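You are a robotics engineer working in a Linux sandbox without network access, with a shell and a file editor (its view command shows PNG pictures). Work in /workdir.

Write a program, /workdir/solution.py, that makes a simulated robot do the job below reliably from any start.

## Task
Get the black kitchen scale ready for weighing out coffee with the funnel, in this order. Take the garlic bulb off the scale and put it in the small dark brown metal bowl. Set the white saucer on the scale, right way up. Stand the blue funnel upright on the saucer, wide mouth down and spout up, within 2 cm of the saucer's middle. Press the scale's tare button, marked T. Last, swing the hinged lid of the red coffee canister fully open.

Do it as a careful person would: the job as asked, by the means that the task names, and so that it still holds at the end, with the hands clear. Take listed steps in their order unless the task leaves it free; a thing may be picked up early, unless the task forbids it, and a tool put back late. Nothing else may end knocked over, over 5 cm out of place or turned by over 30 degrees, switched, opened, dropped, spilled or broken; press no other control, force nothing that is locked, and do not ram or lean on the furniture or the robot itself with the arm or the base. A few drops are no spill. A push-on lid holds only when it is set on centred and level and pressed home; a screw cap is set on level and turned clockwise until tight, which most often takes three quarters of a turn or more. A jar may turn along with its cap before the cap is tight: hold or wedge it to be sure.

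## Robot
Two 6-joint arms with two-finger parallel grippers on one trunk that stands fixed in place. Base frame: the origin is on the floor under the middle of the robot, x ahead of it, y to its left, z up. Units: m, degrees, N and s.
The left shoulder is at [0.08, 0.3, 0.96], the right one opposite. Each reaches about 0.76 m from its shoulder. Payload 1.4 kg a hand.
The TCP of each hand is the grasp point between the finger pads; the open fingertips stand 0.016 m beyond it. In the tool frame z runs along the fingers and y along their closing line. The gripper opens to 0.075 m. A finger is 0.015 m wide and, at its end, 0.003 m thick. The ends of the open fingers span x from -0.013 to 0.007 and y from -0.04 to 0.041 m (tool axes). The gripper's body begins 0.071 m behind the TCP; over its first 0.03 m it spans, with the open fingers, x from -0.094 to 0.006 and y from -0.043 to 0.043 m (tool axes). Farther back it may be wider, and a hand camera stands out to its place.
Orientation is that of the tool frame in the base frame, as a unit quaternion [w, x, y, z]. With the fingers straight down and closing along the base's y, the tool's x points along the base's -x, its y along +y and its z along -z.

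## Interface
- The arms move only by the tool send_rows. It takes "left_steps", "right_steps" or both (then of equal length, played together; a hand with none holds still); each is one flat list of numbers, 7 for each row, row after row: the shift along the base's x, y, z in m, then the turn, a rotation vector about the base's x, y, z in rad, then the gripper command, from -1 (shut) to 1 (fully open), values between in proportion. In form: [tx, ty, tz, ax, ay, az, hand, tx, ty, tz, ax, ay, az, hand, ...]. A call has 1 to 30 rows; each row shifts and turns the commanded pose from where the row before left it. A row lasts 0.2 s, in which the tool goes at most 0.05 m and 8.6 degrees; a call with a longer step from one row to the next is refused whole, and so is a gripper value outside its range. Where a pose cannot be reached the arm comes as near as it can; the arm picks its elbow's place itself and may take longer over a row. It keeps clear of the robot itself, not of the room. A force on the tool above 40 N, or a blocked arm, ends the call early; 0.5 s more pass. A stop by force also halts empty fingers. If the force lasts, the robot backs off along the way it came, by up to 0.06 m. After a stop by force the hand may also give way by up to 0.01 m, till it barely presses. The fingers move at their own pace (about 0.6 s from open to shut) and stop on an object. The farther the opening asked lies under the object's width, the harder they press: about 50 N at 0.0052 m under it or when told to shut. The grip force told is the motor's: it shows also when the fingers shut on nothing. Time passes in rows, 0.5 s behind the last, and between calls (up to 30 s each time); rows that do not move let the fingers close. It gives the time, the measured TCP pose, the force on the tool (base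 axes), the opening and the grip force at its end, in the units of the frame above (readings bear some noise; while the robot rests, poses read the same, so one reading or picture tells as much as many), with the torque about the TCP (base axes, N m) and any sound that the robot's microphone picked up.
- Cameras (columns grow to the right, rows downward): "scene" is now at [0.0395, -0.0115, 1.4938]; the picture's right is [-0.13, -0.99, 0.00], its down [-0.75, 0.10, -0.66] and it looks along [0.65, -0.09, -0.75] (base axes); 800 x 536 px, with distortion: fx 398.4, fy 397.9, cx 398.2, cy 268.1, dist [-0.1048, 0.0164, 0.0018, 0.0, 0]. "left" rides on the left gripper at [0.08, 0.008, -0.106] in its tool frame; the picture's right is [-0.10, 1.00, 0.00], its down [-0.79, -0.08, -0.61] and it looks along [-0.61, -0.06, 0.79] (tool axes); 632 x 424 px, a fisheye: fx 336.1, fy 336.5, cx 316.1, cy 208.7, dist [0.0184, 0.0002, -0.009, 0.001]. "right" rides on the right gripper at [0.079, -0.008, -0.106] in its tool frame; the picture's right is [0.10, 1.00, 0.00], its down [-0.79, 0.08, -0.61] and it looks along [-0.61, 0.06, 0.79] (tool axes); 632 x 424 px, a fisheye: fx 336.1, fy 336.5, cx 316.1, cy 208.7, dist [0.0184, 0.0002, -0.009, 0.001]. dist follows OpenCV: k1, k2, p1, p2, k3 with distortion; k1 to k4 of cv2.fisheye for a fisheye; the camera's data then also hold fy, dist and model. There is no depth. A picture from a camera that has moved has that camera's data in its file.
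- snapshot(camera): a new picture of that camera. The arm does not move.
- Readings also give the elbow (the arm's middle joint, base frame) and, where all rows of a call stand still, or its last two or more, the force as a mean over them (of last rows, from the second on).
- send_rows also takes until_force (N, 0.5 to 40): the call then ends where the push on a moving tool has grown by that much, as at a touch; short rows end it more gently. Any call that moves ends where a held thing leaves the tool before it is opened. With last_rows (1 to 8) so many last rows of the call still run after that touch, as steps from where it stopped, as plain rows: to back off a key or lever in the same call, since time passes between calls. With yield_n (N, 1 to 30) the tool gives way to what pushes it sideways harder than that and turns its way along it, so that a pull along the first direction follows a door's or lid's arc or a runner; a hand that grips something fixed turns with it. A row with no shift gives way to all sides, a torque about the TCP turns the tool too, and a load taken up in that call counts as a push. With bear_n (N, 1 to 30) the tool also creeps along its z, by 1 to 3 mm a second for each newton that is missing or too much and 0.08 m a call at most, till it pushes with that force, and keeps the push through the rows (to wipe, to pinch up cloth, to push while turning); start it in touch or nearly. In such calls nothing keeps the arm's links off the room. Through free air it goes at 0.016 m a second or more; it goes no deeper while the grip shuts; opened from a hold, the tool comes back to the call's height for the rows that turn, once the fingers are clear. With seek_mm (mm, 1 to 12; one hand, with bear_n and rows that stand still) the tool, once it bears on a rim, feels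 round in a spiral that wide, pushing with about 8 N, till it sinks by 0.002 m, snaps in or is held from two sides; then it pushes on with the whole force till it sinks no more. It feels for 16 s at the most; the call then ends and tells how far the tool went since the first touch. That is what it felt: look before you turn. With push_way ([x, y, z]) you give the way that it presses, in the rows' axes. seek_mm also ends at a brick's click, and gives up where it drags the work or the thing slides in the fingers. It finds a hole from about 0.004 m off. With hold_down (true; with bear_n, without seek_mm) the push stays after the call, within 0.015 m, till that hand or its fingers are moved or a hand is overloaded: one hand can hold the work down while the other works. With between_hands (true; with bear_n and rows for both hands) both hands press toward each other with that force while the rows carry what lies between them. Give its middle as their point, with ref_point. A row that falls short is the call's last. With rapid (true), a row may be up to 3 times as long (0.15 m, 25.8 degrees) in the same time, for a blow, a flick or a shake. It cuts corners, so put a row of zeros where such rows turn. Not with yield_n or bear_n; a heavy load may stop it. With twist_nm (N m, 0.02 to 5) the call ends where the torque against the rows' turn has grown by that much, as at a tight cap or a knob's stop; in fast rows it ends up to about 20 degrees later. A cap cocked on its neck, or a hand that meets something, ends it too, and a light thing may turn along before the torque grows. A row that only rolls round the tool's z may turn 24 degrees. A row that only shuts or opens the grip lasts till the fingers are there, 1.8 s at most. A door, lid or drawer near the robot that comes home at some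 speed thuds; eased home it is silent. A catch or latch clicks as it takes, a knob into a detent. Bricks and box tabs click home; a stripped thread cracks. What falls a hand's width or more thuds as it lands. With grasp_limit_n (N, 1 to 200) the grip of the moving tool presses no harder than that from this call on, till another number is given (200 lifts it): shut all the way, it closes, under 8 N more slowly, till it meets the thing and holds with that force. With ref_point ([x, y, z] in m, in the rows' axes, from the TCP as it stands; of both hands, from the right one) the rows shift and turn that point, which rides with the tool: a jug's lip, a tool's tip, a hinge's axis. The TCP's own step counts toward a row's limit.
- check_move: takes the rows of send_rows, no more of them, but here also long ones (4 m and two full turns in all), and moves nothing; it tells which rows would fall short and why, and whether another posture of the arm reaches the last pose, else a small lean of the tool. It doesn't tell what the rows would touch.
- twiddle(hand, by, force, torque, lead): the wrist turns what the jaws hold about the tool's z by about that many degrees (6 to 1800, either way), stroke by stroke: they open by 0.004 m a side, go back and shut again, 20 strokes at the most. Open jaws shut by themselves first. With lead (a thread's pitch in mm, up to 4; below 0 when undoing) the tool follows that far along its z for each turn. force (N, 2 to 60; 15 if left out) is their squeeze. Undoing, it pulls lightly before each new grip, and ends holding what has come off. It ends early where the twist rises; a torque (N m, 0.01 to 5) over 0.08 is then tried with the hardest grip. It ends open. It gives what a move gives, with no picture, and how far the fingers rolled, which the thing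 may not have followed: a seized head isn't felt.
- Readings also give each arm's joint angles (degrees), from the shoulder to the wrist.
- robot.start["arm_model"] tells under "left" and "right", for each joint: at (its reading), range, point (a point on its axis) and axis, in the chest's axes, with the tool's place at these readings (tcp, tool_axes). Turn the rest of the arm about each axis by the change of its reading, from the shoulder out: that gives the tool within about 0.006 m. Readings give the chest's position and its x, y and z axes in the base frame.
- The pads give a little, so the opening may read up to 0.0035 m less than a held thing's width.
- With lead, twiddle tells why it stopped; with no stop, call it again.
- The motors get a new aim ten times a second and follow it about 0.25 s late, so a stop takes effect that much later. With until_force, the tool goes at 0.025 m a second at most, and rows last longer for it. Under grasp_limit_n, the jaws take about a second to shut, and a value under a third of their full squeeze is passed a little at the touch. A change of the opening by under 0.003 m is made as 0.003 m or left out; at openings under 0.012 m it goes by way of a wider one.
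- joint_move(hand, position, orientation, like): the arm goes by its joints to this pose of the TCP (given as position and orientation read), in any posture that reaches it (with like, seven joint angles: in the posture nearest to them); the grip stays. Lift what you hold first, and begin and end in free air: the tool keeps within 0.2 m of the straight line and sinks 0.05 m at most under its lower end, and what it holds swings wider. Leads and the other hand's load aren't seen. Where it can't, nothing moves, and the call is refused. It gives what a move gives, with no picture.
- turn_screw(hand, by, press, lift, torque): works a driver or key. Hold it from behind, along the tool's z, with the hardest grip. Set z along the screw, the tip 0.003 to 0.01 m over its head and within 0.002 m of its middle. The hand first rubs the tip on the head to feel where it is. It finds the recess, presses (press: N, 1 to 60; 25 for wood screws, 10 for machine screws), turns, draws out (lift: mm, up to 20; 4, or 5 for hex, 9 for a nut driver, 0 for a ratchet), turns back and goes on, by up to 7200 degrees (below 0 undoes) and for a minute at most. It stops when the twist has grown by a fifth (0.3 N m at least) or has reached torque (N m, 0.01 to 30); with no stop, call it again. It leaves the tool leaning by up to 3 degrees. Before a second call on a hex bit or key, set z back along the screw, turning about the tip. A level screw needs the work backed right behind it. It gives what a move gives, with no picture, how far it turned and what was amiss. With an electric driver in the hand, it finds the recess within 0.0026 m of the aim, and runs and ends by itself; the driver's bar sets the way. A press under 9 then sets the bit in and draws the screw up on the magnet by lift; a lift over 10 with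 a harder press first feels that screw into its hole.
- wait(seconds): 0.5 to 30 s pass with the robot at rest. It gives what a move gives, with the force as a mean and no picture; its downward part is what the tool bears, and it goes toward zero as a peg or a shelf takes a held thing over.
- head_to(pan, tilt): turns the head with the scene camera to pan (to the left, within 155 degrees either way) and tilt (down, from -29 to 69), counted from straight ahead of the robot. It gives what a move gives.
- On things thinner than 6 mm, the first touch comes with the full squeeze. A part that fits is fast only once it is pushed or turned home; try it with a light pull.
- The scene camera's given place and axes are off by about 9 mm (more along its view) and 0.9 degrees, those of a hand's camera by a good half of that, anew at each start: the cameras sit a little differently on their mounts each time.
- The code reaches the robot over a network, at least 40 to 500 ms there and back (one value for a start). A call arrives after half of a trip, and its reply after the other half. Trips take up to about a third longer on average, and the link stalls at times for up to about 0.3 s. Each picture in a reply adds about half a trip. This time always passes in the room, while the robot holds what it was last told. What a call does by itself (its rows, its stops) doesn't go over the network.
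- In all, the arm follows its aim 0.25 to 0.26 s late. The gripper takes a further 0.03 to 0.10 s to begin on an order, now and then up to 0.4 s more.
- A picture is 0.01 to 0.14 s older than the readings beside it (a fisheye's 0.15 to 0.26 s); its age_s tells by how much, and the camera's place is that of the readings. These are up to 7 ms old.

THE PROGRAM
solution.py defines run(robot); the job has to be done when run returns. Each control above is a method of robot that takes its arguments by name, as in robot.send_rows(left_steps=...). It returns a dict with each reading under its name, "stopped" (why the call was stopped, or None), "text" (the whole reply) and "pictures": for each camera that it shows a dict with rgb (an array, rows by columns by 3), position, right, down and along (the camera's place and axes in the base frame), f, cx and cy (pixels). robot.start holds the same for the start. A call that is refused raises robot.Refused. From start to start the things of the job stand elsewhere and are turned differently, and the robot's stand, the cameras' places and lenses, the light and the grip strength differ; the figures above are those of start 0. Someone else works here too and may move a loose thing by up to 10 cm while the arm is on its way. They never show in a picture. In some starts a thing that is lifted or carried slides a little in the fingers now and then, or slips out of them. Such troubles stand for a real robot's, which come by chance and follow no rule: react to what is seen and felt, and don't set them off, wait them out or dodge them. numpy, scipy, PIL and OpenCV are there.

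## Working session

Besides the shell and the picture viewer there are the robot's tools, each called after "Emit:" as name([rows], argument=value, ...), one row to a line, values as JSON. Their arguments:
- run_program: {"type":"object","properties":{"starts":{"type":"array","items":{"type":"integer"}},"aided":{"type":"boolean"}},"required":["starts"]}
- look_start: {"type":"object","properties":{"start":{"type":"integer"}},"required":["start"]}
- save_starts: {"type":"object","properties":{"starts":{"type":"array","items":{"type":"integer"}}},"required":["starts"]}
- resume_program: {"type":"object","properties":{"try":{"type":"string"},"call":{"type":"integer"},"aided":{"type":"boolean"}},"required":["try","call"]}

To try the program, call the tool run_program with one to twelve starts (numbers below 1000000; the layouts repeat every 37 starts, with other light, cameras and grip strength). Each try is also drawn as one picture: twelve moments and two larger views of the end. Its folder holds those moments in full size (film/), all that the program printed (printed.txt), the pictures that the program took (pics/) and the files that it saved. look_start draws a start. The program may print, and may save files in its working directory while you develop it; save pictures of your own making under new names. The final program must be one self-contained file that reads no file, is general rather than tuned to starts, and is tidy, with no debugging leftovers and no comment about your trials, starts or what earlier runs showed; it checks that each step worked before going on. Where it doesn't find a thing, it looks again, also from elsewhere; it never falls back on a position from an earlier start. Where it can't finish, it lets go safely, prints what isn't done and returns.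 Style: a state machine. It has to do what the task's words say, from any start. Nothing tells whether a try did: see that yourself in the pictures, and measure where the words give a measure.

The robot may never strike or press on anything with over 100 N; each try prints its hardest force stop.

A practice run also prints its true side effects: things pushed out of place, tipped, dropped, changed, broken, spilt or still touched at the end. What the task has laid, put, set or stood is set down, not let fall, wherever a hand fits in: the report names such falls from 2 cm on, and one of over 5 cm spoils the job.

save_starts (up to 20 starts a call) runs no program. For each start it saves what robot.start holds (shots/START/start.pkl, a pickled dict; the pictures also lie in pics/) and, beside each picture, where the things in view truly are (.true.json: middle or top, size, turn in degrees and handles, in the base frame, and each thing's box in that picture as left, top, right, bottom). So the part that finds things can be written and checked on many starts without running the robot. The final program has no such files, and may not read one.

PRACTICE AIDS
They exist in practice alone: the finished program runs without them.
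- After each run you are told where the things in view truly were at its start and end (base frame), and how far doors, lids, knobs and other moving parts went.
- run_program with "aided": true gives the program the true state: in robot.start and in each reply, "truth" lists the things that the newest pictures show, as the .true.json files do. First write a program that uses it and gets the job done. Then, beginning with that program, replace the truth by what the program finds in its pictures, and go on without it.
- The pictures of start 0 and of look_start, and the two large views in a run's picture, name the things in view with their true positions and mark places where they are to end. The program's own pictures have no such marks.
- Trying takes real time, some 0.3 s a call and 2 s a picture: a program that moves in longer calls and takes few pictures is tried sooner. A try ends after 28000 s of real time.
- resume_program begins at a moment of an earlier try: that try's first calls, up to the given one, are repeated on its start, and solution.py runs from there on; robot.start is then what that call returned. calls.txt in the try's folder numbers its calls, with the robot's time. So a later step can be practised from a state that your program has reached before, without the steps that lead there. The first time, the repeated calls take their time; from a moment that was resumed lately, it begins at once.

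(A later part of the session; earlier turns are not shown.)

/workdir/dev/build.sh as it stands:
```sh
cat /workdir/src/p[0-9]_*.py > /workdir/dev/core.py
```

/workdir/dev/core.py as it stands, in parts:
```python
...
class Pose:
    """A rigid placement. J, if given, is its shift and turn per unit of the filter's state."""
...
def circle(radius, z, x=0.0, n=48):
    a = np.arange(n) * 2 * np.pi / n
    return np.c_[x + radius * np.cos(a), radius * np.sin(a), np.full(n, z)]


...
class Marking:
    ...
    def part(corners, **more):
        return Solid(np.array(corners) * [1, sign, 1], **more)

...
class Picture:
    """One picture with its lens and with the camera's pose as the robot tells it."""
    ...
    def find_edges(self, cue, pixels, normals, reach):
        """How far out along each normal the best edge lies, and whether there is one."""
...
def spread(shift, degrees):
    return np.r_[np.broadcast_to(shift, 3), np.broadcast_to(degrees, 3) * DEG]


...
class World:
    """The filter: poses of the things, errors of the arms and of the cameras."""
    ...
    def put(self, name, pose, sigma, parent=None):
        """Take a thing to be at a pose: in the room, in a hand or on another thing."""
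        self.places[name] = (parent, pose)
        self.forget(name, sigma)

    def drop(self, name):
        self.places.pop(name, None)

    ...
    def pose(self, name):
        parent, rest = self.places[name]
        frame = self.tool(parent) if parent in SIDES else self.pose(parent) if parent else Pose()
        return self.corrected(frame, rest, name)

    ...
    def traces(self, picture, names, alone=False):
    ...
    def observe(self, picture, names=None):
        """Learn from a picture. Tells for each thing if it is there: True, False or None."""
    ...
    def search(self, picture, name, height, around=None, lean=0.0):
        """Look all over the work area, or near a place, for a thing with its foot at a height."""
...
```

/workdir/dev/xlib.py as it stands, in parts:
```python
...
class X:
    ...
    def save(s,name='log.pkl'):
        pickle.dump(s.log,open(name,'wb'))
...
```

```bash
cd /workdir; cat src/p2_camera.py; cat src/p3_world.py
```

```text
# ---------------------------------------------------------------- pictures

class Picture:
    """One picture with its lens and with the camera's pose as the robot tells it."""

    def __init__(self, camera, data):
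        self.camera = camera
        u, _, v = np.linalg.svd(np.array([data["right"], data["down"], data["along"]], float).T)
        self.told = Pose(data["position"], u @ v)
        self.focal = np.array([data["f"], data.get("fy", data["f"])], float)
        self.centre = np.array([data["cx"], data["cy"]], float)
        self.dist = np.array(data.get("dist", np.zeros(5)), float)
        self.fisheye = data.get("model") == "fisheye"
        self.rgb = self.balanced(np.asarray(data["rgb"], np.float32)[..., :3])
        self.size = np.array(self.rgb.shape[1::-1])
        red, green, blue = cv2.split(cv2.GaussianBlur(self.rgb, (0, 0), 0.7))
        self.cues = {"red": red - np.maximum(green, blue) - abs(green - blue),
                     "blue": blue - red, "bright": green, "dark": -red, "line": red,
                     "cream": 0.6 * green + 2 * np.clip(red - blue, -15, 20)}

    @staticmethod
    def balanced(rgb):
        """Take the colour cast out: most of a kitchen is grey."""
        sample = rgb[::4, ::4].reshape(-1, 3)
        high, low = sample.max(1), sample.min(1)
        grey = sample[(low > 50) & (high < 245) & (high < 1.35 * low)]
        if len(grey) < 200:
            return rgb
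        return rgb / np.median(grey / grey.mean(1, keepdims=True), axis=0).astype(np.float32)

    def pixels(self, local):
        """Where points, given in the camera's axes, show."""
        k = self.dist
        if self.fisheye:
            off = np.hypot(local[..., 0], local[..., 1]) + 1e-12
            angle = np.arctan2(off, local[..., 2])
            bent = angle * np.polyval([*k[3::-1], 1], np.minimum(angle, 1.4) ** 2)
            flat = local[..., :2] * (bent / off)[..., None]
        else:
            x, y = np.moveaxis(local[..., :2] / np.maximum(local[..., 2:], 1e-3), -1, 0)
            r2 = np.minimum(x * x + y * y, 2.5)
            gain = np.polyval([k[4], k[1], k[0], 1], r2)
            flat = np.stack([x * gain + 2 * k[2] * x * y + k[3] * (r2 + 2 * x * x),
                             y * gain + 2 * k[3] * x * y + k[2] * (r2 + 2 * y * y)], -1)
        return flat * self.focal + self.centre

    def ray(self, pixel):
        """The direction, in the camera's axes, that shows at a pixel."""
        ray = UP.copy()
        for _ in range(40):
            ray[:2] += (pixel - self.pixels(ray)) / self.focal
        return unit(ray)

    def inside(self, pixels, margin=3):
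        return np.all((pixels > margin) & (pixels < self.size - 1 - margin), -1)

    def sample(self, cue, pixels):
        return map_coordinates(self.cues[cue], [pixels[..., 1], pixels[..., 0]],
                               order=1, mode="nearest")

    def find_edges(self, cue, pixels, normals, reach):
        """How far out along each normal the best edge lies, and whether there is one."""
        steps = np.arange(-reach - 2.5, reach + 2.6, 0.5)
        line = pixels[:, None] + normals[:, None] * steps[:, None]
        side = (normals[:, ::-1] * [-1, 1])[:, None]
        profile = sum(self.sample(cue, line + k * side) for k in (-1, 0, 1)) / 3
        if cue == "line":
            flank = np.minimum(profile[:, :-8], profile[:, 8:])
            score = 2 * (0.5 * flank + 0.25 * (profile[:, :-8] + profile[:, 8:]) - profile[:, 4:-4])
        else:
            score = profile[:, 2:-6] - profile[:, 6:-2]
        steps = steps[4:-4]
        best = np.argmax(score * (1 - 0.4 * (steps / (reach + 0.5)) ** 2), 1)
        found = (best > 0) & (best < len(steps) - 1)
        best = np.clip(best, 1, len(steps) - 2)
        before, peak, after = (score[np.arange(len(best)), best + k] for k in (-1, 0, 1))
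        fine = 0.5 * (before - after) / np.minimum(before - 2 * peak + after, -1e-6)
        return steps[best] + 0.5 * np.clip(fine, -1, 1), found & (peak > 13)

    def best_shift(self, traces, reach):
        """The shift in the picture at which outlines fit best, and the share that fits there."""
        grid = np.arange(-reach, reach + 1, 2)
        shifts = np.array(list(itertools.product(grid, grid)))

        def level(cue, pixels):
            at = np.clip(np.rint(pixels).astype(int) + shifts[:, None], 0, self.size - 1)
            return self.cues[cue][at[..., 1], at[..., 0]]

        fits = []
        for trace in traces:
            cue, at, out = trace.part.cue, trace.pixels, trace.normals
            inner, outer = level(cue, at - 3.5 * out), level(cue, at + 3.5 * out)
            if cue == "line":
                line = np.min([level(cue, at + k * out) for k in (-1, 0, 1)], axis=0)
                fits.append(np.clip((inner - line) / 35, 0, 1)
                            * (abs(level(cue, at - 7 * out) - inner) < 12))
            else:
                fits.append(np.clip((inner - outer) / 55, -0.5, 1))
        fit = np.hstack(fits).mean(1)
        return shifts[np.argmax(fit)], fit.max()


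class Trace:
    """The part of one outline that a picture should show."""

    def __init__(self, name, part, pose, picture, camera, blockers):
        self.name, self.part = name, part
        eye = pose.local(camera.p)
        local, tangent, outward = part.outline(eye, 3 / picture.focal[0])
        points = pose(local)
        keep = picture.inside(picture.pixels(camera.local(points)))
        for owner, solid, place in blockers:
            if solid is part or not keep.any():
                continue
            own = owner == name
            entry = solid.entry(place.local(camera.p), place.local(points[keep]),
                                0.0004 if own else 0.002)
            if own and solid.cue == part.cue:
                keep[keep] = np.isinf(entry)
            elif not own:
                keep[keep] = entry > 1 - 0.012 / np.linalg.norm(points[keep] - camera.p, axis=1)
        self.local, points = local[keep], points[keep]
        self.pixels = picture.pixels(camera.local(points))
        slopes = np.stack([picture.pixels(camera.local(points + 1e-5 * axis)) - self.pixels
                           for axis in np.eye(3)], -1) / 1e-5
        along = np.einsum("nij,nj->ni", slopes, tangent[keep] @ pose.R.T)
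        out = np.einsum("nij,nj->ni", slopes, outward[keep] @ pose.R.T)
        self.normals = unit(along[:, ::-1] * [-1, 1])
        self.normals *= np.sign(np.sum(self.normals * out, 1))[:, None]
        push = np.einsum("ni,nij->nj", self.normals, slopes)
        self.sigma = np.hypot(0.4, part.rough * np.linalg.norm(push, axis=1))
        self.rows = sum(sign * np.c_[push, np.cross(points - frame.p, push)] @ frame.J
                        for sign, frame in ((1, pose), (-1, camera)))


# ---------------------------------------------------------------- arms

class Chain:
    """An arm's joints, from the robot's own model."""

    MOVING = [0, 1, 3, 4, 5, 6]

    def __init__(self, start, side):
        model = start["arm_model"][side]
        chest = Pose(start["chest position"], np.array(start["chest axes"], float).T)
        self.at = np.array(model["at"])[self.MOVING] * DEG
        self.limits = np.array(model["range"])[self.MOVING] * DEG
        self.points = chest(np.array(model["point"])[self.MOVING])
        self.axes = unit(np.array(model["axis"], float)[self.MOVING] @ chest.R.T)
        self.tool = chest @ Pose(model["tcp"], np.array(model["tool_axes"], float).T)

    def forward(self, angles):
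        """The tool's pose, the joints' places, and the tool's twist per turn of each joint."""
        moved, points, axes = Pose(), [], []
        for point, axis, change in zip(self.points, self.axes, angles - self.at):
            points.append(moved(point))
            axes.append(moved.R @ axis)
            R = turn(axis * change)
            moved = moved @ Pose(point - R @ point, R)
        tool, points, axes = moved @ self.tool, np.array(points), np.array(axes)
        return tool, points, np.vstack([np.cross(axes, tool.p - points).T, axes.T])

    def solve(self, goal, angles):
        """Joint angles for a pose, searched from the given ones, and the distance left."""
        weight = np.array([1, 1, 1, 0.2, 0.2, 0.2])
        low, high = self.limits[:, 0] + 2 * DEG, self.limits[:, 1] - 2 * DEG
        low[2] = STRAIGHTEST_ELBOW
        for _ in range(25):
            tool, _, jacobian = self.forward(angles)
            miss = tool.step_to(goal) * weight
            if np.linalg.norm(miss) < 3e-4:
                break
            jacobian = jacobian * weight[:, None]
            change = jacobian.T @ np.linalg.solve(jacobian @ jacobian.T + 5e-5 * np.eye(6), miss)
            angles = np.clip(angles + change / max(1, abs(change).max() / 0.4), low, high)
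        return angles, np.linalg.norm(miss)

    def error_modes(self, angles):
        """The tool's twist per unit of: joint offsets, sag, foot offset, hand offset, play."""
        tool, points, jacobian = self.forward(angles)
        masses = [(1, 1.4, points[1:3].mean(0)), (2, 1.0, points[2:4].mean(0)),
                  (4, 0.8, points[4]), (5, 0.7, (points[5] + tool.p) / 2)]
        load = [sum(jacobian[3:, j] @ np.cross(at - points[j], -9.8 * mass * UP)
                    for last, mass, at in masses if last >= j) for j in range(6)]
        foot = np.eye(6)
        foot[:3, 3:] = np.cross(np.eye(3), tool.p - points[0]).T
        return np.hstack([jacobian, jacobian * load, foot, np.kron(np.eye(2), tool.R), np.eye(6)])


def spread(shift, degrees):
    return np.r_[np.broadcast_to(shift, 3), np.broadcast_to(degrees, 3) * DEG]


STRAIGHTEST_ELBOW = 24 * DEG
ARM_SPREAD = np.r_[np.full(6, 2.5 * DEG), np.array([0, 0.15, 0.25, 0.6, 0.6, 0.6]) * DEG,
                   spread(0.012, 0.8), spread(0.002, 0.5)]
PLAY_SPREAD = spread(0.0012, 0.25)


# ---------------------------------------------------------------- what is known

class World:
    """The filter: poses of the things, errors of the arms and of the cameras."""

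    def __init__(self, start):
        self.chains = {side: Chain(start, side) for side in SIDES}
        sizes = {name: 6 for name in [*SHAPES, "scene camera"]}
        for side in SIDES:
            sizes.update({side: len(ARM_SPREAD), side + " play": 6, side + " camera": 6})
        ends = np.cumsum(list(sizes.values()))
        self.slots = {name: slice(end - n, end) for (name, n), end in zip(sizes.items(), ends)}
        self.x, self.P = np.zeros(ends[-1]), np.zeros((ends[-1], ends[-1]))
        self.forget("scene camera", spread([0.005, 0.005, 0.012], 0.6))
        for side in SIDES:
            self.forget(side, ARM_SPREAD)
            self.forget(side + " play", PLAY_SPREAD)
            self.forget(side + " camera", spread([0.003, 0.003, 0.007], 0.35))
        self.places = {}
        self.readings = start
        self.pictured_at = {side: self.angles(side) for side in SIDES}

    def angles(self, side):
        return np.array(self.readings[side + "_joint angles"])[Chain.MOVING] * DEG

    def opening(self, side):
        return self.readings[side + "_grip_width"]

    def told_tool(self, side):
        w, x, y, z = self.readings[side + "_orientation"]
        return Pose(self.readings[side + "_position"], Rotation.from_quat([x, y, z, w]).as_matrix())

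    def error_jacobian(self, side, angles):
        J = np.zeros((6, len(self.x)))
        both = np.r_[self.slots[side], self.slots[side + " play"]]
        J[:, both] = self.chains[side].error_modes(angles)
        return J

    def tool(self, side):
        """Where a tool truly is."""
        J = self.error_jacobian(side, self.angles(side))
        pose = self.told_tool(side).stepped(J @ self.x)
        return Pose(pose.p, pose.R, J)

    def command_for(self, side, goal, angles):
        """The pose to be read when the tool is truly at `goal`, its joints, and the miss."""
        for _ in range(2):
            told = goal.stepped(-self.error_jacobian(side, angles) @ self.x)
            before = angles
            angles, miss = self.chains[side].solve(told, angles)
            if abs(angles - before).max() < 3 * DEG:
                break
        return told, angles, miss

    def forget(self, slot, sigma):
        s = self.slots[slot]
        self.x[s], self.P[s, :], self.P[:, s] = 0, 0, 0
        self.loosen(slot, sigma)

    def loosen(self, slot, sigma):
        s = self.slots[slot]
        self.P[s, s] += np.diag(np.square(sigma))

    def put(self, name, pose, sigma, parent=None):
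        """Take a thing to be at a pose: in the room, in a hand or on another thing."""
        self.places[name] = (parent, pose)
        self.forget(name, sigma)

    def drop(self, name):
        self.places.pop(name, None)

    def corrected(self, parent, rest, slot):
        s = self.slots[slot]
        pose = parent @ rest.stepped(self.x[s])
        pose.J = np.zeros((6, len(self.x))) if pose.J is None else pose.J
        pose.J[:, s] += np.kron(np.eye(2), parent.R)
        return pose

    def pose(self, name):
        parent, rest = self.places[name]
        frame = self.tool(parent) if parent in SIDES else self.pose(parent) if parent else Pose()
        return self.corrected(frame, rest, name)

    def held_by(self, side):
        return next((name for name, (parent, _) in self.places.items() if parent == side), None)

    def camera(self, picture):
        told, side = picture.told, picture.camera
        if side in SIDES:
            told = self.tool(side) @ (self.told_tool(side).inverse() @ told)
        return self.corrected(told, Pose(), side + " camera")

    def bodies(self, picture):
        """All that may show in a picture: (name, parts, pose)."""
        found = [(name, SHAPES[name], self.pose(name)) for name in self.places]
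        for side in SIDES:
            tool = self.tool(side)
            for sign, parts in FINGERS.items():
                pad = Pose([0, sign * self.opening(side) / 2, 0])
                found.append((f"{side} finger {sign}", parts, tool @ pad))
            found.append((side, PALM if side == picture.camera else PALM + CAMERA_STALK, tool))
            if side != picture.camera:
                joints = self.chains[side].forward(self.angles(side))[1]
                cube = box(*[(-0.04, 0.04)] * 3)
                links = [Solid(np.vstack([joints[i] + cube, joints[i + 1] + cube]))
                         for i in (1, 2, 3)]
                found.append((side, links, Pose()))
        return found

    def traces(self, picture, names, alone=False):
        camera, bodies = self.camera(picture), self.bodies(picture)
        family = {"lid": "canister"}
        blockers = [(family.get(name, name), part, pose) for name, parts, pose in bodies
                    for part in parts if isinstance(part, Solid) and (name in names or not alone)]
        found = {}
        for name, parts, pose in bodies:
            if name in names:
                traces = [Trace(family.get(name, name), part, pose, picture, camera, blockers)
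                          for part in parts if part.cue]
                found[name] = [trace for trace in traces if len(trace.pixels) > 1]
        return found

    def fit(self, picture, names, shifts):
        """Refine the state by the edges of the named bodies. Gives each one's share of fitting
        edge points, or None where too little of it is in view."""
        prior, P = self.x.copy(), self.P
        shares = {}
        for round_, shrink in enumerate((1, 0.7, 0.45, 0.3, 0.15, 0.05, 0)):
            info, pull = np.zeros_like(P), np.zeros_like(prior)
            for name, traces in self.traces(picture, names).items():
                fitting = []
                for trace in traces:
                    doubt = np.sqrt(np.einsum("ni,ij,nj->n", trace.rows, self.P, trace.rows).max())
                    reach = max(min(2.5 * doubt, 16 if shifts else 24) * shrink,
                                2.5, 2.5 * trace.sigma.mean())
                    shift = shifts.get(name, np.zeros(2)) * (round_ == 0)
                    off, found = picture.find_edges(trace.part.cue, trace.pixels + shift,
                                                    trace.normals, reach)
                    weight = found / (1 + (off / np.maximum(1.5 * trace.sigma, reach / 4)) ** 2)
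                    weight /= (trace.sigma ** 2 + (reach / 8) ** 2) * max(1, len(off) / 12)
                    off = off + trace.normals @ shift
                    info += trace.rows.T @ (trace.rows * weight[:, None])
                    pull += trace.rows.T @ (weight * (off + trace.rows @ (self.x - prior)))
                    fitting.extend(found & (abs(off) < 2.5 * trace.sigma))
                shares[name] = np.mean(fitting) if len(fitting) >= 10 else None
            P = np.linalg.solve(np.eye(len(prior)) + self.P @ info, self.P)
            self.x = prior + P @ pull
        self.P = (P + P.T) / 2
        return shares

    def observe(self, picture, names=None):
        """Learn from a picture. Tells for each thing if it is there: True, False or None."""
        names = set(self.places if names is None else names)
        for side in SIDES:
            angles, s = self.angles(side), self.slots[side + " play"]
            kept = np.exp(-abs(angles - self.pictured_at[side]).max() / (25 * DEG))
            self.pictured_at[side] = angles
            self.x[s] *= kept
            self.P[s, :] *= kept
            self.P[:, s] *= kept
            self.loosen(side + " play", PLAY_SPREAD * np.sqrt(1 - kept ** 2))
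            if side == picture.camera and self.opening(side) > 0.06 and not self.held_by(side):
                names |= {f"{side} finger {sign}" for sign in FINGERS}
        shifts = {}
        for name, traces in self.traces(picture, names).items():
            doubt = max((np.einsum("ni,ij,nj->n", t.rows, self.P, t.rows).max() for t in traces),
                        default=0) ** 0.5
            if doubt > 6 and sum(len(t.pixels) for t in traces) >= 20:
                shift, fit = picture.best_shift(traces, int(min(3 * doubt, 60)))
                if fit > 0.45:
                    shifts[name] = shift
        before, verdict = (self.x.copy(), self.P), dict.fromkeys(self.places)
        while names:
            shares = {n: s for n, s in self.fit(picture, names, shifts).items() if s is not None}
            worst = min(shares, key=shares.get, default=None)
            if worst is not None and shares[worst] >= 0.5:
                verdict.update(dict.fromkeys(shares, True))
                break
            self.x, self.P = before[0].copy(), before[1]
            if worst is None:
                break
            names.remove(worst)
            verdict[worst] = False
        return verdict

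    def search(self, picture, name, height, around=None, lean=0.0):
        """Look all over the work area, or near a place, for a thing with its foot at a height."""
        spots = itertools.product(*(np.arange(low, high + 0.01, 0.08) for low, high in WORK_AREA))
        spots = [np.r_[s, height] for s in spots
                 if around is None or np.hypot(*(s - around[:2])) < 0.13]
        camera, part = self.camera(picture), SHAPES[name][0]
        self.forget(name, np.zeros(6))
        guesses = []
        for spot in spots:
            self.places[name] = (None, Pose(spot))
            traces = self.traces(picture, {name}, alone=True)[name]
            if sum(len(t.pixels) for t in traces) < 15:
                continue
            middle = camera.local(spot + part.middle)
            shift, fit = picture.best_shift(traces, int(0.05 * picture.focal[0] / middle[2]))
            ray = camera.R @ picture.ray(picture.pixels(middle) + shift)
            at = camera.p + ray * (height + part.middle[2] - camera.p[2]) / ray[2]
            guesses.append((fit, np.r_[at[:2], height]))
        guesses.sort(key=lambda guess: -guess[0])
        return guesses
```

View /workdir/start0/pics/000_scene.png

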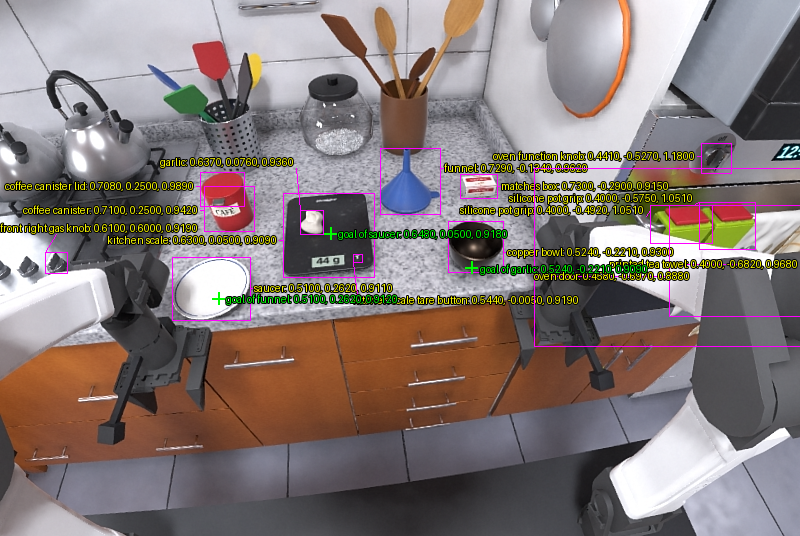

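```bash
cd /workdir; cat dev/t8.py; cat dev/xlib.py; cat dev/mont.py; cat shots/0/pics/000_scene.true.json | head -c 2500; nproc; python3 -c "import cv2,numpy,scipy;print(cv2.__version__,numpy.__version__,scipy.__version__)"
```

```text
import pickle,json,time,sys
from core import *
np.set_printoptions(precision=1,suppress=True,linewidth=170)
N={'canister':'coffee canister','funnel':'funnel','scale':'kitchen scale','saucer':'saucer','bowl':'copper bowl','garlic':'garlic'}
for s in range(0,37,3):
    st=pickle.load(open(f'../shots/{s}/start.pkl','rb')); T={o['name']:o for o in json.load(open(f'../shots/{s}/pics/000_scene.true.json'))['things']}
    w=World(st); pic=Picture('scene',st['pictures']['scene']); t0=time.time(); out=''
    for n in N:
        g=w.search(pic,n,0.918 if n=='garlic' else 0.9); w.drop(n); tp=np.array(T[N[n]]['centre'][:2])
        good=[f for f,p in g if np.hypot(*(p[:2]-tp))<0.045]; bad=[f for f,p in g if np.hypot(*(p[:2]-tp))>=0.045]
        out+=' %s %.2f/%.2f'%(n[:4],max(good,default=0),max(bad))
    print(s,out,'%.1fs'%(time.time()-t0))
import numpy as np, pickle, os, sys
from scipy.spatial.transform import Rotation as Rot
from kin import *
np.set_printoptions(precision=4,suppress=True,linewidth=160)
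class X:
    def __init__(s,robot):
        s.r=robot; s.last=robot.start; s.log=[]
        s.cmd={h:(np.array(robot.start[h+'_position']),quat(robot.start[h+'_orientation'])) for h in('left','right')}
        s.g={h:robot.start[h+'_grip_width']/0.075*2-1 for h in ('left','right')}
        s.g={h:float(np.clip(v,-1,1)) for h,v in s.g.items()}
        s.rec('start',robot.start)
    def rec(s,tag,r):
        s.last=r if 'clock' in r else s.last; s.log.append((tag,{**s.last,**r,'cmd':dict(s.cmd)})); return r
    def pose(s,h): return np.array(s.last[h+'_position']),quat(s.last[h+'_orientation'])
    def rows(s,h,p,R,g=None,v=0.04,w=7.,n=None):
        p0,R0=s.cmd[h]; R=R0 if R is None else R; p=p0 if p is None else np.array(p,float)
        d=p-p0; a=Rot.from_matrix(R@R0.T).as_rotvec()
        n=n or max(1,int(np.ceil(max(np.linalg.norm(d)/v,np.degrees(np.linalg.norm(a))/w))))
        if g is not None: s.g[h]=g
        s.cmd[h]=(p,R)
        return [list(d/n)+list(a/n)+[s.g[h]] for _ in range(n)]
    def move(s,h,p=None,R=None,g=None,v=0.04,w=7.,n=None,tag='',**kw):
        rows=s.rows(h,p,R,g,v,w,n)
        for i in range(0,len(rows),30):
            r=s.rec('move'+tag,s.r.send_rows(**{h+'_steps':[float(x) for row in rows[i:i+30] for x in row]},**kw))
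            if r['stopped']: break
        s.show(h,tag); return r
    def show(s,h,tag=''):
        if getattr(s,'quiet',0): return
        r=s.last;p,R=s.pose(h)
        print(len(s.log)-1,tag,h,'t=%.1f'%r['clock'],'p',p,'err mm',((p-s.cmd[h][0])*1000).round(1),'rot',np.degrees(Rot.from_matrix(R@s.cmd[h][1].T).as_rotvec()).round(1),'F',r[h+'_ft_force'],'w',r[h+'_grip_width'],r[h+'_gripper_force'],r['stopped'] or '',list(r.get('pictures',{})))
    def snap(s,c,tag=''):
        return s.rec('snap'+tag,s.r.snapshot(camera=c))
    def save(s,name='log.pkl'):
        pickle.dump(s.log,open(name,'wb'))
    def truth(s,name):
        for tag,r in s.log[::-1]:
            t=r.get('truth')
            if t:
                t=t['things'] if isinstance(t,dict) else t
                for o in t:
                    if o['name']==name: return o
import sys,glob
from PIL import Image, ImageDraw
def mont(files,out,cols=2,scale=1.0):
    ims=[]
    for f in files:
        im=Image.open(f).convert('RGB')
        if im.size==(632,424): im=im.rotate(180)
        if scale!=1: im=im.resize((int(im.width*scale),int(im.height*scale)),Image.LANCZOS)
        ImageDraw.Draw(im).text((3,3),f.split('/')[-1],fill=(255,255,0)); ims.append(im)
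    w=max(i.width for i in ims);h=max(i.height for i in ims)
    M=Image.new('RGB',(w*cols,h*((len(ims)+cols-1)//cols)))
    for k,i in enumerate(ims): M.paste(i,((k%cols)*w,(k//cols)*h))
    M.save(out)
if __name__=='__main__':
    mont(sys.argv[3:],'/workdir/pics/m.png',int(sys.argv[1]),float(sys.argv[2]))
{"time_s": 0.0, "things": [{"name": "garlic", "centre": [0.637, 0.076, 0.936], "size": [0.048, 0.048, 0.036], "yaw": -56.0, "tilt": 0, "foot_top_z": [0.918, 0.954], "box": [300, 210, 323, 234]}, {"name": "copper bowl", "centre": [0.524, -0.221, 0.93], "size": [0.1, 0.095, 0.061], "yaw": 85.0, "tilt": 0, "foot_top_z": [0.9, 0.961], "box": [448, 221, 503, 272]}, {"name": "saucer", "centre": [0.51, 0.262, 0.911], "size": [0.14, 0.14, 0.023], "yaw": -78.0, "tilt": 0, "foot_top_z": [0.9, 0.923], "box": [172, 257, 250, 320]}, {"name": "kitchen scale pan", "top": [0.648, 0.05, 0.918], "size": [0.146, 0.14], "yaw": -90.0}, {"name": "funnel", "centre": [0.729, -0.134, 0.962], "size": [0.135, 0.115, 0.125], "yaw": -90.0, "tilt": 0, "foot_top_z": [0.9, 1.025], "box": [380, 148, 440, 214]}, {"name": "kitchen scale tare button", "centre": [0.544, -0.005, 0.919], "handles": [[0.544, -0.005, 0.921]], "moves": "slides", "axis": [0.0, 0.0, -1.0], "now": -0.0, "shut_open": [0.0, 0.002], "box": [353, 254, 362, 262]}, {"name": "coffee canister lid", "centre": [0.708, 0.25, 0.989], "handles": [[0.66, 0.25, 0.988]], "moves": "turns", "axis": [0.0, 1.0, 0.0], "pivot": [0.752, 0.25, 0.987], "now": -0.0, "shut_open": [0.0, 105.0], "box": [200, 172, 244, 206]}, {"name": "silicone pot grip", "centre": [0.4, -0.492, 1.051], "size": [0.076, 0.041, 0.118], "yaw": -90.0, "tilt": 0, "foot_top_z": [0.992, 1.11], "box": [650, 205, 712, 243]}, {"name": "silicone pot grip", "centre": [0.4, -0.575, 1.051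], "size": [0.076, 0.041, 0.118], "yaw": -90.0, "tilt": 0, "foot_top_z": [0.992, 1.11], "box": [699, 202, 755, 249]}, {"name": "oven function knob", "centre": [0.441, -0.527, 1.18], "handles": [[0.434, -0.527, 1.18]], "moves": "turns", "axis": [1.0, 0.0, 0.0], "pivot": [0.449, -0.527, 1.18], "now": 0.0, "shut_open": [0.0, 120.0], "box": [701, 143, 731, 173]}, {"name": "printed tea towel", "centre": [0.4, -0.682, 0.968], "corners": [[0.41, -0.624, 0.953], [0.393, -0.62, 0.879], [0.391, -0.745, 1.085], [0.41, -0.745, 1.078]], "top_z": 1.095, "own_corners": [[0.39, -0.624, 0.824], [0.395, -0.733, 0.823], [0.403, -0.736, 0.862], [0.409, -0.625, 0.859]], "lies_open": 0.06, "box": [669, 205, 809, 316]}, {"name": "coffee canister", "centre": [0.71, 0.25, 0.942], "size": [0.08, 0.08, 0.085], "yaw": -90.0, "tilt": 0, "foot_top_z": [0.9, 0.985], "box": [204, 186, 254, 231]}, {"name": "kitchen scale", "centre": [0.63, 0.05, 0.909], "size": [0.17, 0.22, 0.018], "yaw": -90.0, "tilt": 0, "foot_top_z": [0.9,2
4.12.0 2.3.5 1.16.1
```

```bash
cd /workdir/dev; sh build.sh; cat > viz.py <<'EOF'
import numpy as np, cv2
from PIL import Image
def overlay(world, pic, out=None, names=None, scale=2, crop=None):
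    img=np.clip(pic.rgb,0,255).astype(np.uint8)
    img=cv2.resize(img,None,fx=scale,fy=scale,interpolation=cv2.INTER_CUBIC)
    names=set(world.places)|({f"{pic.camera} finger {s}" for s in (1,-1)}) if names is None else names
    for n,tr in world.traces(pic,names).items():
        for t in tr:
            off,found=pic.find_edges(t.part.cue,t.pixels,t.normals,max(2.5,2.5*t.sigma.mean()))
            ok=found&(abs(off)<2.5*t.sigma)
            for p,o in zip(t.pixels,ok):
                cv2.circle(img,tuple(np.rint((p+0.5)*scale-0.5).astype(int)),1,(0,255,0) if o else (255,0,255),-1)
    if crop is not None: img=img[crop[1]*scale:crop[3]*scale,crop[0]*scale:crop[2]*scale]
    if pic.camera!='scene': img=img[::-1,::-1]
    if out: Image.fromarray(np.ascontiguousarray(img)).save(out)
    return img
EOF
cat > t9.py <<'EOF'
import pickle,json,time,sys
from core import *
from viz import overlay
np.set_printoptions(precision=1,suppress=True,linewidth=170)
N={'canister':'coffee canister','funnel':'funnel','scale':'kitchen scale','saucer':'saucer','bowl':'copper bowl','garlic':'garlic'}
s=int(sys.argv[1])
log=pickle.load(open(f'../runs/005_start{s}/log.pkl','rb'))
T={o['name']:o for o in json.load(open(f'../shots/{s}/pics/000_scene.true.json'))['things']}
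tp={n:np.r_[np.array(T[N[n]]['centre'][:2])+([0,0.0092] if n=='funnel' else 0),0.918 if n=='garlic' else 0.9] for n in N}
st=log[0][1]
w=World(st); pic=Picture('scene',st['pictures']['scene'])
res={}
for n in N:
    g=w.search(pic,n,tp[n][2]); w.drop(n); res[n]=g[0]
for n in N:
    w.put(n,Pose(res[n][1]),spread([.03,.03,.001],[.3,.3,3 if n in('scale','canister') else 0.01]))
def rep(tag,v):
    print(tag,' '.join('%s%s%s'%(n[:3],{True:'+',False:'X',None:'?'}[v.get(n)],(w.pose(n).p-tp[n])*1000) for n in N))
rep('init',{})
t0=time.time(); v=w.observe(pic); rep('scene %.2f'%(time.time()-t0),v); overlay(w,pic,'../pics/o_0.png',crop=(100,100,600,380))
for i,(tag,r) in enumerate(log):
    if tag.startswith('snap'):
        w.readings=r
        for c,d in r['pictures'].items():
            pic=Picture(c,d); t0=time.time(); v=w.observe(pic); rep('%d %s %.2f'%(i,c,time.time()-t0),v)
            overlay(w,pic,f'../pics/o_{i}.png')
EOF
python3 t9.py 0
```

```text
init can?[46.7 26.   0. ] fun?[37.6  1.7  0. ] sca?[32.2  9.9  0. ] sau?[27.1 15.7  0. ] bow?[19.1 -1.3  0. ] gar?[41.2  8.9  0. ]
scene 0.23 can+[18.8  5.9  0.1] fun+[16.2  3.8  0. ] sca+[15.   3.1  0.2] sau+[14.2  3.3 -0.2] bow+[16.2  1.4 -0. ] gar+[19.4  4.2  0. ]
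3 scene 0.19 can+[16.8  5.4  0.2] fun+[15.3  4.1  0.1] sca+[14.4  3.3  0.2] sau+[14.   3.7 -0.3] bow+[15.5  1.6 -0.1] gar+[18.6  4.4  0. ]
5 left 0.33 can+[13.4  4.5 -0. ] fun+[12.9  3.5  0.5] sca+[12.5  2.8 -0.1] sau+[11.7  3.3 -0.3] bow+[13.6  0.8 -0.1] gar+[16.5  3.8  0.2]
7 left 0.25 can+[ 8.2  5.6 -0. ] fun+[9.  5.2 0.4] sca+[ 8.5  4.3 -0.2] sau+[ 8.4  4.8 -0.8] bow+[10.1  2.1  0.1] gar+[11.4  4.8  0.7]
9 left 0.43 can+[ 8.2  6.3 -0.1] fun+[9.1 6.  0.4] sca+[ 8.6  5.  -0.2] sau+[ 8.4  5.4 -0.8] bow+[10.1  2.9  0.1] gar+[11.6  5.6  0.8]
11 left 0.24 can+[ 8.2  6.  -0.2] fun+[9.1 5.8 0.4] sca+[ 8.7  4.8 -0.2] sau+[ 8.4  5.1 -0.9] bow+[10.1  2.8  0. ] gar+[11.5  5.4  1. ]
13 left 0.24 can+[ 7.9  5.4 -0.2] fun+[9.2 5.2 0.4] sca+[ 8.6  4.3 -0.2] sau+[ 8.2  4.4 -0.9] bow+[10.5  2.1 -0. ] gar+[11.5  4.8  1.2]
15 left 0.23 can+[ 7.8  5.3 -0.3] fun+[9.2 5.1 0.3] sca+[ 8.5  4.2 -0.2] sau+[ 7.8  4.3 -0.8] bow+[10.6  2.  -0.1] gar+[11.3  4.7  1.3]
17 left 0.21 can?[ 8.9  5.2 -0.4] fun+[10.2  5.3  0.2] sca+[ 9.3  4.3 -0.1] sau+[ 9.  4. -1.] bow+[10.8  3.3  0.1] gar+[12.1  4.8  1.3]
19 left 0.25 can+[ 8.7  5.7 -0.4] fun+[10.1  5.8  0.1] sca+[ 9.1  4.7 -0.1] sau+[ 8.8  4.4 -0.9] bow+[10.6  3.7  0.2] gar+[11.9  5.4  1.3]
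21 left 0.25 can+[ 7.9  6.2 -0.4] fun+[9.6 6.3 0. ] sca+[ 8.6  5.2 -0.2] sau+[ 8.1  4.8 -0.9] bow+[10.3  4.   0.1] gar+[11.1  5.9  1.5]
23 left 0.25 can+[ 8.   6.3 -0.4] fun+[ 9.8  6.3 -0. ] sca+[ 8.7  5.3 -0.1] sau+[ 8.1  4.8 -0.9] bow+[10.4  4.   0.1] gar+[11.1  6.   1.6]
25 left 0.24 can+[ 7.6  6.5 -0.5] fun+[ 9.6  6.5 -0.1] sca+[ 8.4  5.4 -0.2] sau+[ 7.7  5.  -0.9] bow?[10.4  4.1  0.1] gar+[10.7  6.3  1.8]
27 left 0.25 can+[ 7.6  6.5 -0.5] fun+[ 9.5  6.4 -0.1] sca+[ 8.3  5.5 -0.2] sau+[ 7.7  5.  -0.9] bow+[10.2  4.1  0. ] gar+[10.6  6.3  1.9]
29 left 0.21 can?[ 7.6  6.4 -0.5] fun+[ 9.3  6.4 -0.1] sca+[ 8.4  5.5 -0.2] sau?[ 7.8  5.1 -0.9] bow+[10.   4.2  0.1] gar+[10.8  6.2  1.9]
31 left 0.25 can+[ 7.6  6.6 -0.5] fun+[ 9.5  6.6 -0.1] sca+[ 8.4  5.6 -0.2] sau+[ 7.7  5.2 -0.9] bow+[10.3  4.3  0. ] gar+[10.8  6.5  1.9]
33 left 0.22 can?[ 7.8  6.6 -0.5] fun+[ 9.8  6.5 -0.2] sca+[ 8.6  5.6 -0.2] sau+[ 7.9  5.1 -0.9] bow+[10.5  4.2 -0. ] gar+[10.9  6.4  2. ]
35 left 0.20 can?[ 7.9  6.5 -0.5] fun+[ 9.8  6.4 -0.2] sca+[ 8.6  5.6 -0.2] sau?[ 7.9  5.1 -0.9] bow+[10.4  4.2 -0. ] gar+[10.9  6.4  2. ]
37 left 0.22 can+[ 7.9  6.5 -0.5] fun+[ 9.7  6.4 -0.2] sca+[ 8.6  5.5 -0.2] sau+[ 8.   5.1 -0.8] bow+[10.4  4.2 -0. ] gar+[10.9  6.4  2. ]
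39 left 0.27 can+[ 7.6  6.8 -0.5] fun+[ 9.5  6.7 -0.2] sca+[ 8.6  5.7 -0.2] sau+[ 7.8  5.4 -0.8] bow+[10.2  4.4 -0. ] gar+[10.8  6.6  2. ]
41 left 0.22 can+[ 7.6  6.7 -0.4] fun+[ 9.3  6.7 -0.2] sca+[ 8.5  5.7 -0.3] sau+[ 7.8  5.4 -0.8] bow+[10.   4.4 -0.1] gar?[10.8  6.6  2. ]
43 left 0.23 can+[ 7.8  6.7 -0.5] fun+[ 9.3  6.7 -0.2] sca+[ 8.5  5.7 -0.3] sau+[ 7.9  5.5 -0.8] bow+[ 9.9  4.4 -0.1] gar+[10.7  6.6  2.1]
45 left 0.21 can+[ 7.8  6.8 -0.5] fun+[ 9.3  6.8 -0.3] sca+[ 8.5  5.8 -0.3] sau?[ 7.8  5.5 -0.9] bow+[ 9.9  4.5 -0.1] gar+[10.6  6.7  2.2]
47 left 0.24 can+[ 7.8  6.7 -0.5] fun+[ 9.4  6.7 -0.3] sca+[ 8.5  5.7 -0.3] sau+[ 7.7  5.4 -0.8] bow?[10.1  4.3 -0.1] gar+[10.6  6.6  2.2]
50 right 0.30 can+[ 7.9  6.8 -0.6] fun+[ 9.6  6.8 -0.2] sca+[ 8.7  5.6 -0.3] sau+[ 7.7  5.4 -0.8] bow?[10.3  4.3 -0.1] gar+[10.7  6.7  2.2]
52 right 0.58 can+[ 8.   6.8 -0.5] fun+[ 9.4  6.8 -0.2] sca+[ 8.7  5.8 -0.3] sauX[ 7.9  5.7 -0.8] bow+[10.   4.5 -0.1] gar+[10.6  6.9  2.2]
54 right 0.21 can+[ 7.6  6.8 -0.5] fun+[ 9.3  6.7 -0.2] sca+[ 8.5  5.7 -0.4] sau+[ 7.5  5.6 -0.7] bow?[ 9.9  4.3 -0.1] gar+[10.4  6.8  2.2]
56 right 0.19 can+[ 7.3  6.8 -0.5] fun?[ 8.8  6.6 -0.3] sca+[ 8.1  5.7 -0.4] sau+[ 7.1  5.6 -0.7] bow?[ 9.4  4.3 -0.1] gar+[10.2  6.7  2.1]
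58 right 0.23 can+[ 7.3  6.9 -0.5] fun+[ 8.8  6.6 -0.2] sca+[ 8.1  5.7 -0.4] sau+[ 7.1  5.7 -0.7] bow+[ 9.5  4.1 -0.2] gar+[10.2  6.7  2.1]
60 right 0.23 can+[ 7.2  6.8 -0.5] fun+[ 8.7  6.5 -0.2] sca+[ 7.9  5.6 -0.4] sau+[ 6.9  5.7 -0.6] bow+[ 9.3  3.9 -0.2] gar+[10.1  6.6  2.1]
62 right 0.23 can+[ 7.1  6.7 -0.5] fun+[ 8.5  6.4 -0.2] sca+[ 7.8  5.5 -0.4] sau+[ 6.8  5.7 -0.6] bow+[ 9.1  3.8 -0.2] gar+[10.   6.5  2.1]
64 right 0.22 can+[ 6.9  6.4 -0.5] fun+[ 7.9  6.1 -0.2] sca+[ 7.4  5.3 -0.4] sau+[ 6.6  5.5 -0.6] bow?[ 8.5  3.7 -0.2] gar+[9.7 6.3 2.1]
66 right 0.58 can+[ 6.2  6.2 -0.5] fun+[ 7.   5.9 -0.3] sca+[ 6.7  5.1 -0.4] sau+[ 5.9  5.5 -0.5] bow+[ 7.6  3.6 -0.2] gar+[9.  6.1 2.1]
68 right 0.24 can+[ 6.1  6.2 -0.5] fun+[ 6.8  5.8 -0.3] sca+[ 6.5  5.1 -0.4] sau+[ 5.8  5.5 -0.5] bow+[ 7.3  3.5 -0.2] gar+[8.8 6.  2.1]
70 right 0.24 can+[ 6.1  6.3 -0.5] fun+[ 7.   5.9 -0.3] sca+[ 6.6  5.2 -0.4] sau+[ 5.8  5.6 -0.5] bow+[ 7.5  3.6 -0.2] gar+[8.9 6.2 2.1]
72 right 0.24 can+[ 6.   6.3 -0.5] fun+[ 6.8  5.9 -0.3] sca+[ 6.4  5.2 -0.4] sau+[ 5.6  5.6 -0.4] bow?[ 7.3  3.6 -0.2] gar+[8.8 6.1 2.1]
74 right 0.24 can+[ 5.9  6.2 -0.5] fun+[ 6.7  5.8 -0.3] sca+[ 6.4  5.1 -0.4] sau+[ 5.5  5.5 -0.4] bow+[ 7.3  3.5 -0.2] gar+[8.8 6.  2. ]
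76 right 0.20 can+[ 5.8  6.2 -0.4] fun?[ 6.6  5.8 -0.3] sca+[ 6.3  5.  -0.5] sau+[ 5.4  5.5 -0.4] bow?[ 7.1  3.5 -0.2] gar+[8.7 6.  2. ]
78 right 0.25 can+[ 5.7  6.2 -0.4] fun+[ 6.5  5.7 -0.3] sca+[ 6.2  5.  -0.5] sau+[ 5.3  5.5 -0.4] bow+[ 6.9  3.5 -0.2] gar+[8.6 6.  2. ]
80 right 0.23 can+[ 5.6  6.5 -0.4] fun+[ 6.6  6.1 -0.3] sca+[ 6.2  5.3 -0.5] sau?[ 5.2  5.7 -0.4] bow?[ 7.2  3.7 -0.2] gar+[8.6 6.2 2. ]
82 right 0.23 can+[ 5.7  6.2 -0.5] fun+[ 6.6  5.8 -0.3] sca+[ 6.2  5.  -0.5] sau+[ 5.3  5.5 -0.4] bow+[ 7.1  3.4 -0.2] gar+[8.6 6.  2. ]
84 right 0.40 can+[ 5.7  6.2 -0.4] fun+[ 6.6  5.8 -0.3] sca+[ 6.2  5.  -0.5] sau+[ 5.3  5.5 -0.4] bow+[ 7.1  3.5 -0.2] gar+[8.6 6.  2. ]
86 right 0.23 can+[ 5.6  6.3 -0.4] fun+[ 6.6  5.8 -0.3] sca+[ 6.2  5.  -0.5] sau+[ 5.2  5.5 -0.4] bow+[ 7.1  3.4 -0.2] gar+[8.6 6.  2. ]
88 right 0.43 can+[ 5.4  6.3 -0.4] fun+[ 6.4  5.8 -0.3] sca+[ 6.   5.  -0.5] sauX[ 5.   5.5 -0.4] bow+[ 7.   3.4 -0.1] gar+[8.4 6.  2. ]
90 right 0.43 can+[ 5.4  6.2 -0.4] fun+[ 6.3  5.7 -0.4] sca+[ 5.9  5.  -0.5] sauX[ 5.   5.5 -0.4] bow+[ 6.9  3.4 -0.1] gar+[8.4 6.  2. ]
92 right 0.24 can+[ 5.3  6.3 -0.5] fun+[ 6.3  5.8 -0.4] sca+[ 5.9  5.  -0.5] sau+[ 4.9  5.5 -0.4] bow+[ 6.9  3.4 -0.1] gar+[8.4 6.  2. ]
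```

```bash
cd /workdir/pics; python3 - <<'EOF'
from PIL import Image
ims=[Image.open(f'o_{i}.png') for i in (9,62)]
M=Image.new('RGB',(1264,848*2))
for k,i in enumerate(ims): M.paste(i,(0,848*k))
M.save('m.png')
EOF
```

```text
(no output)
```

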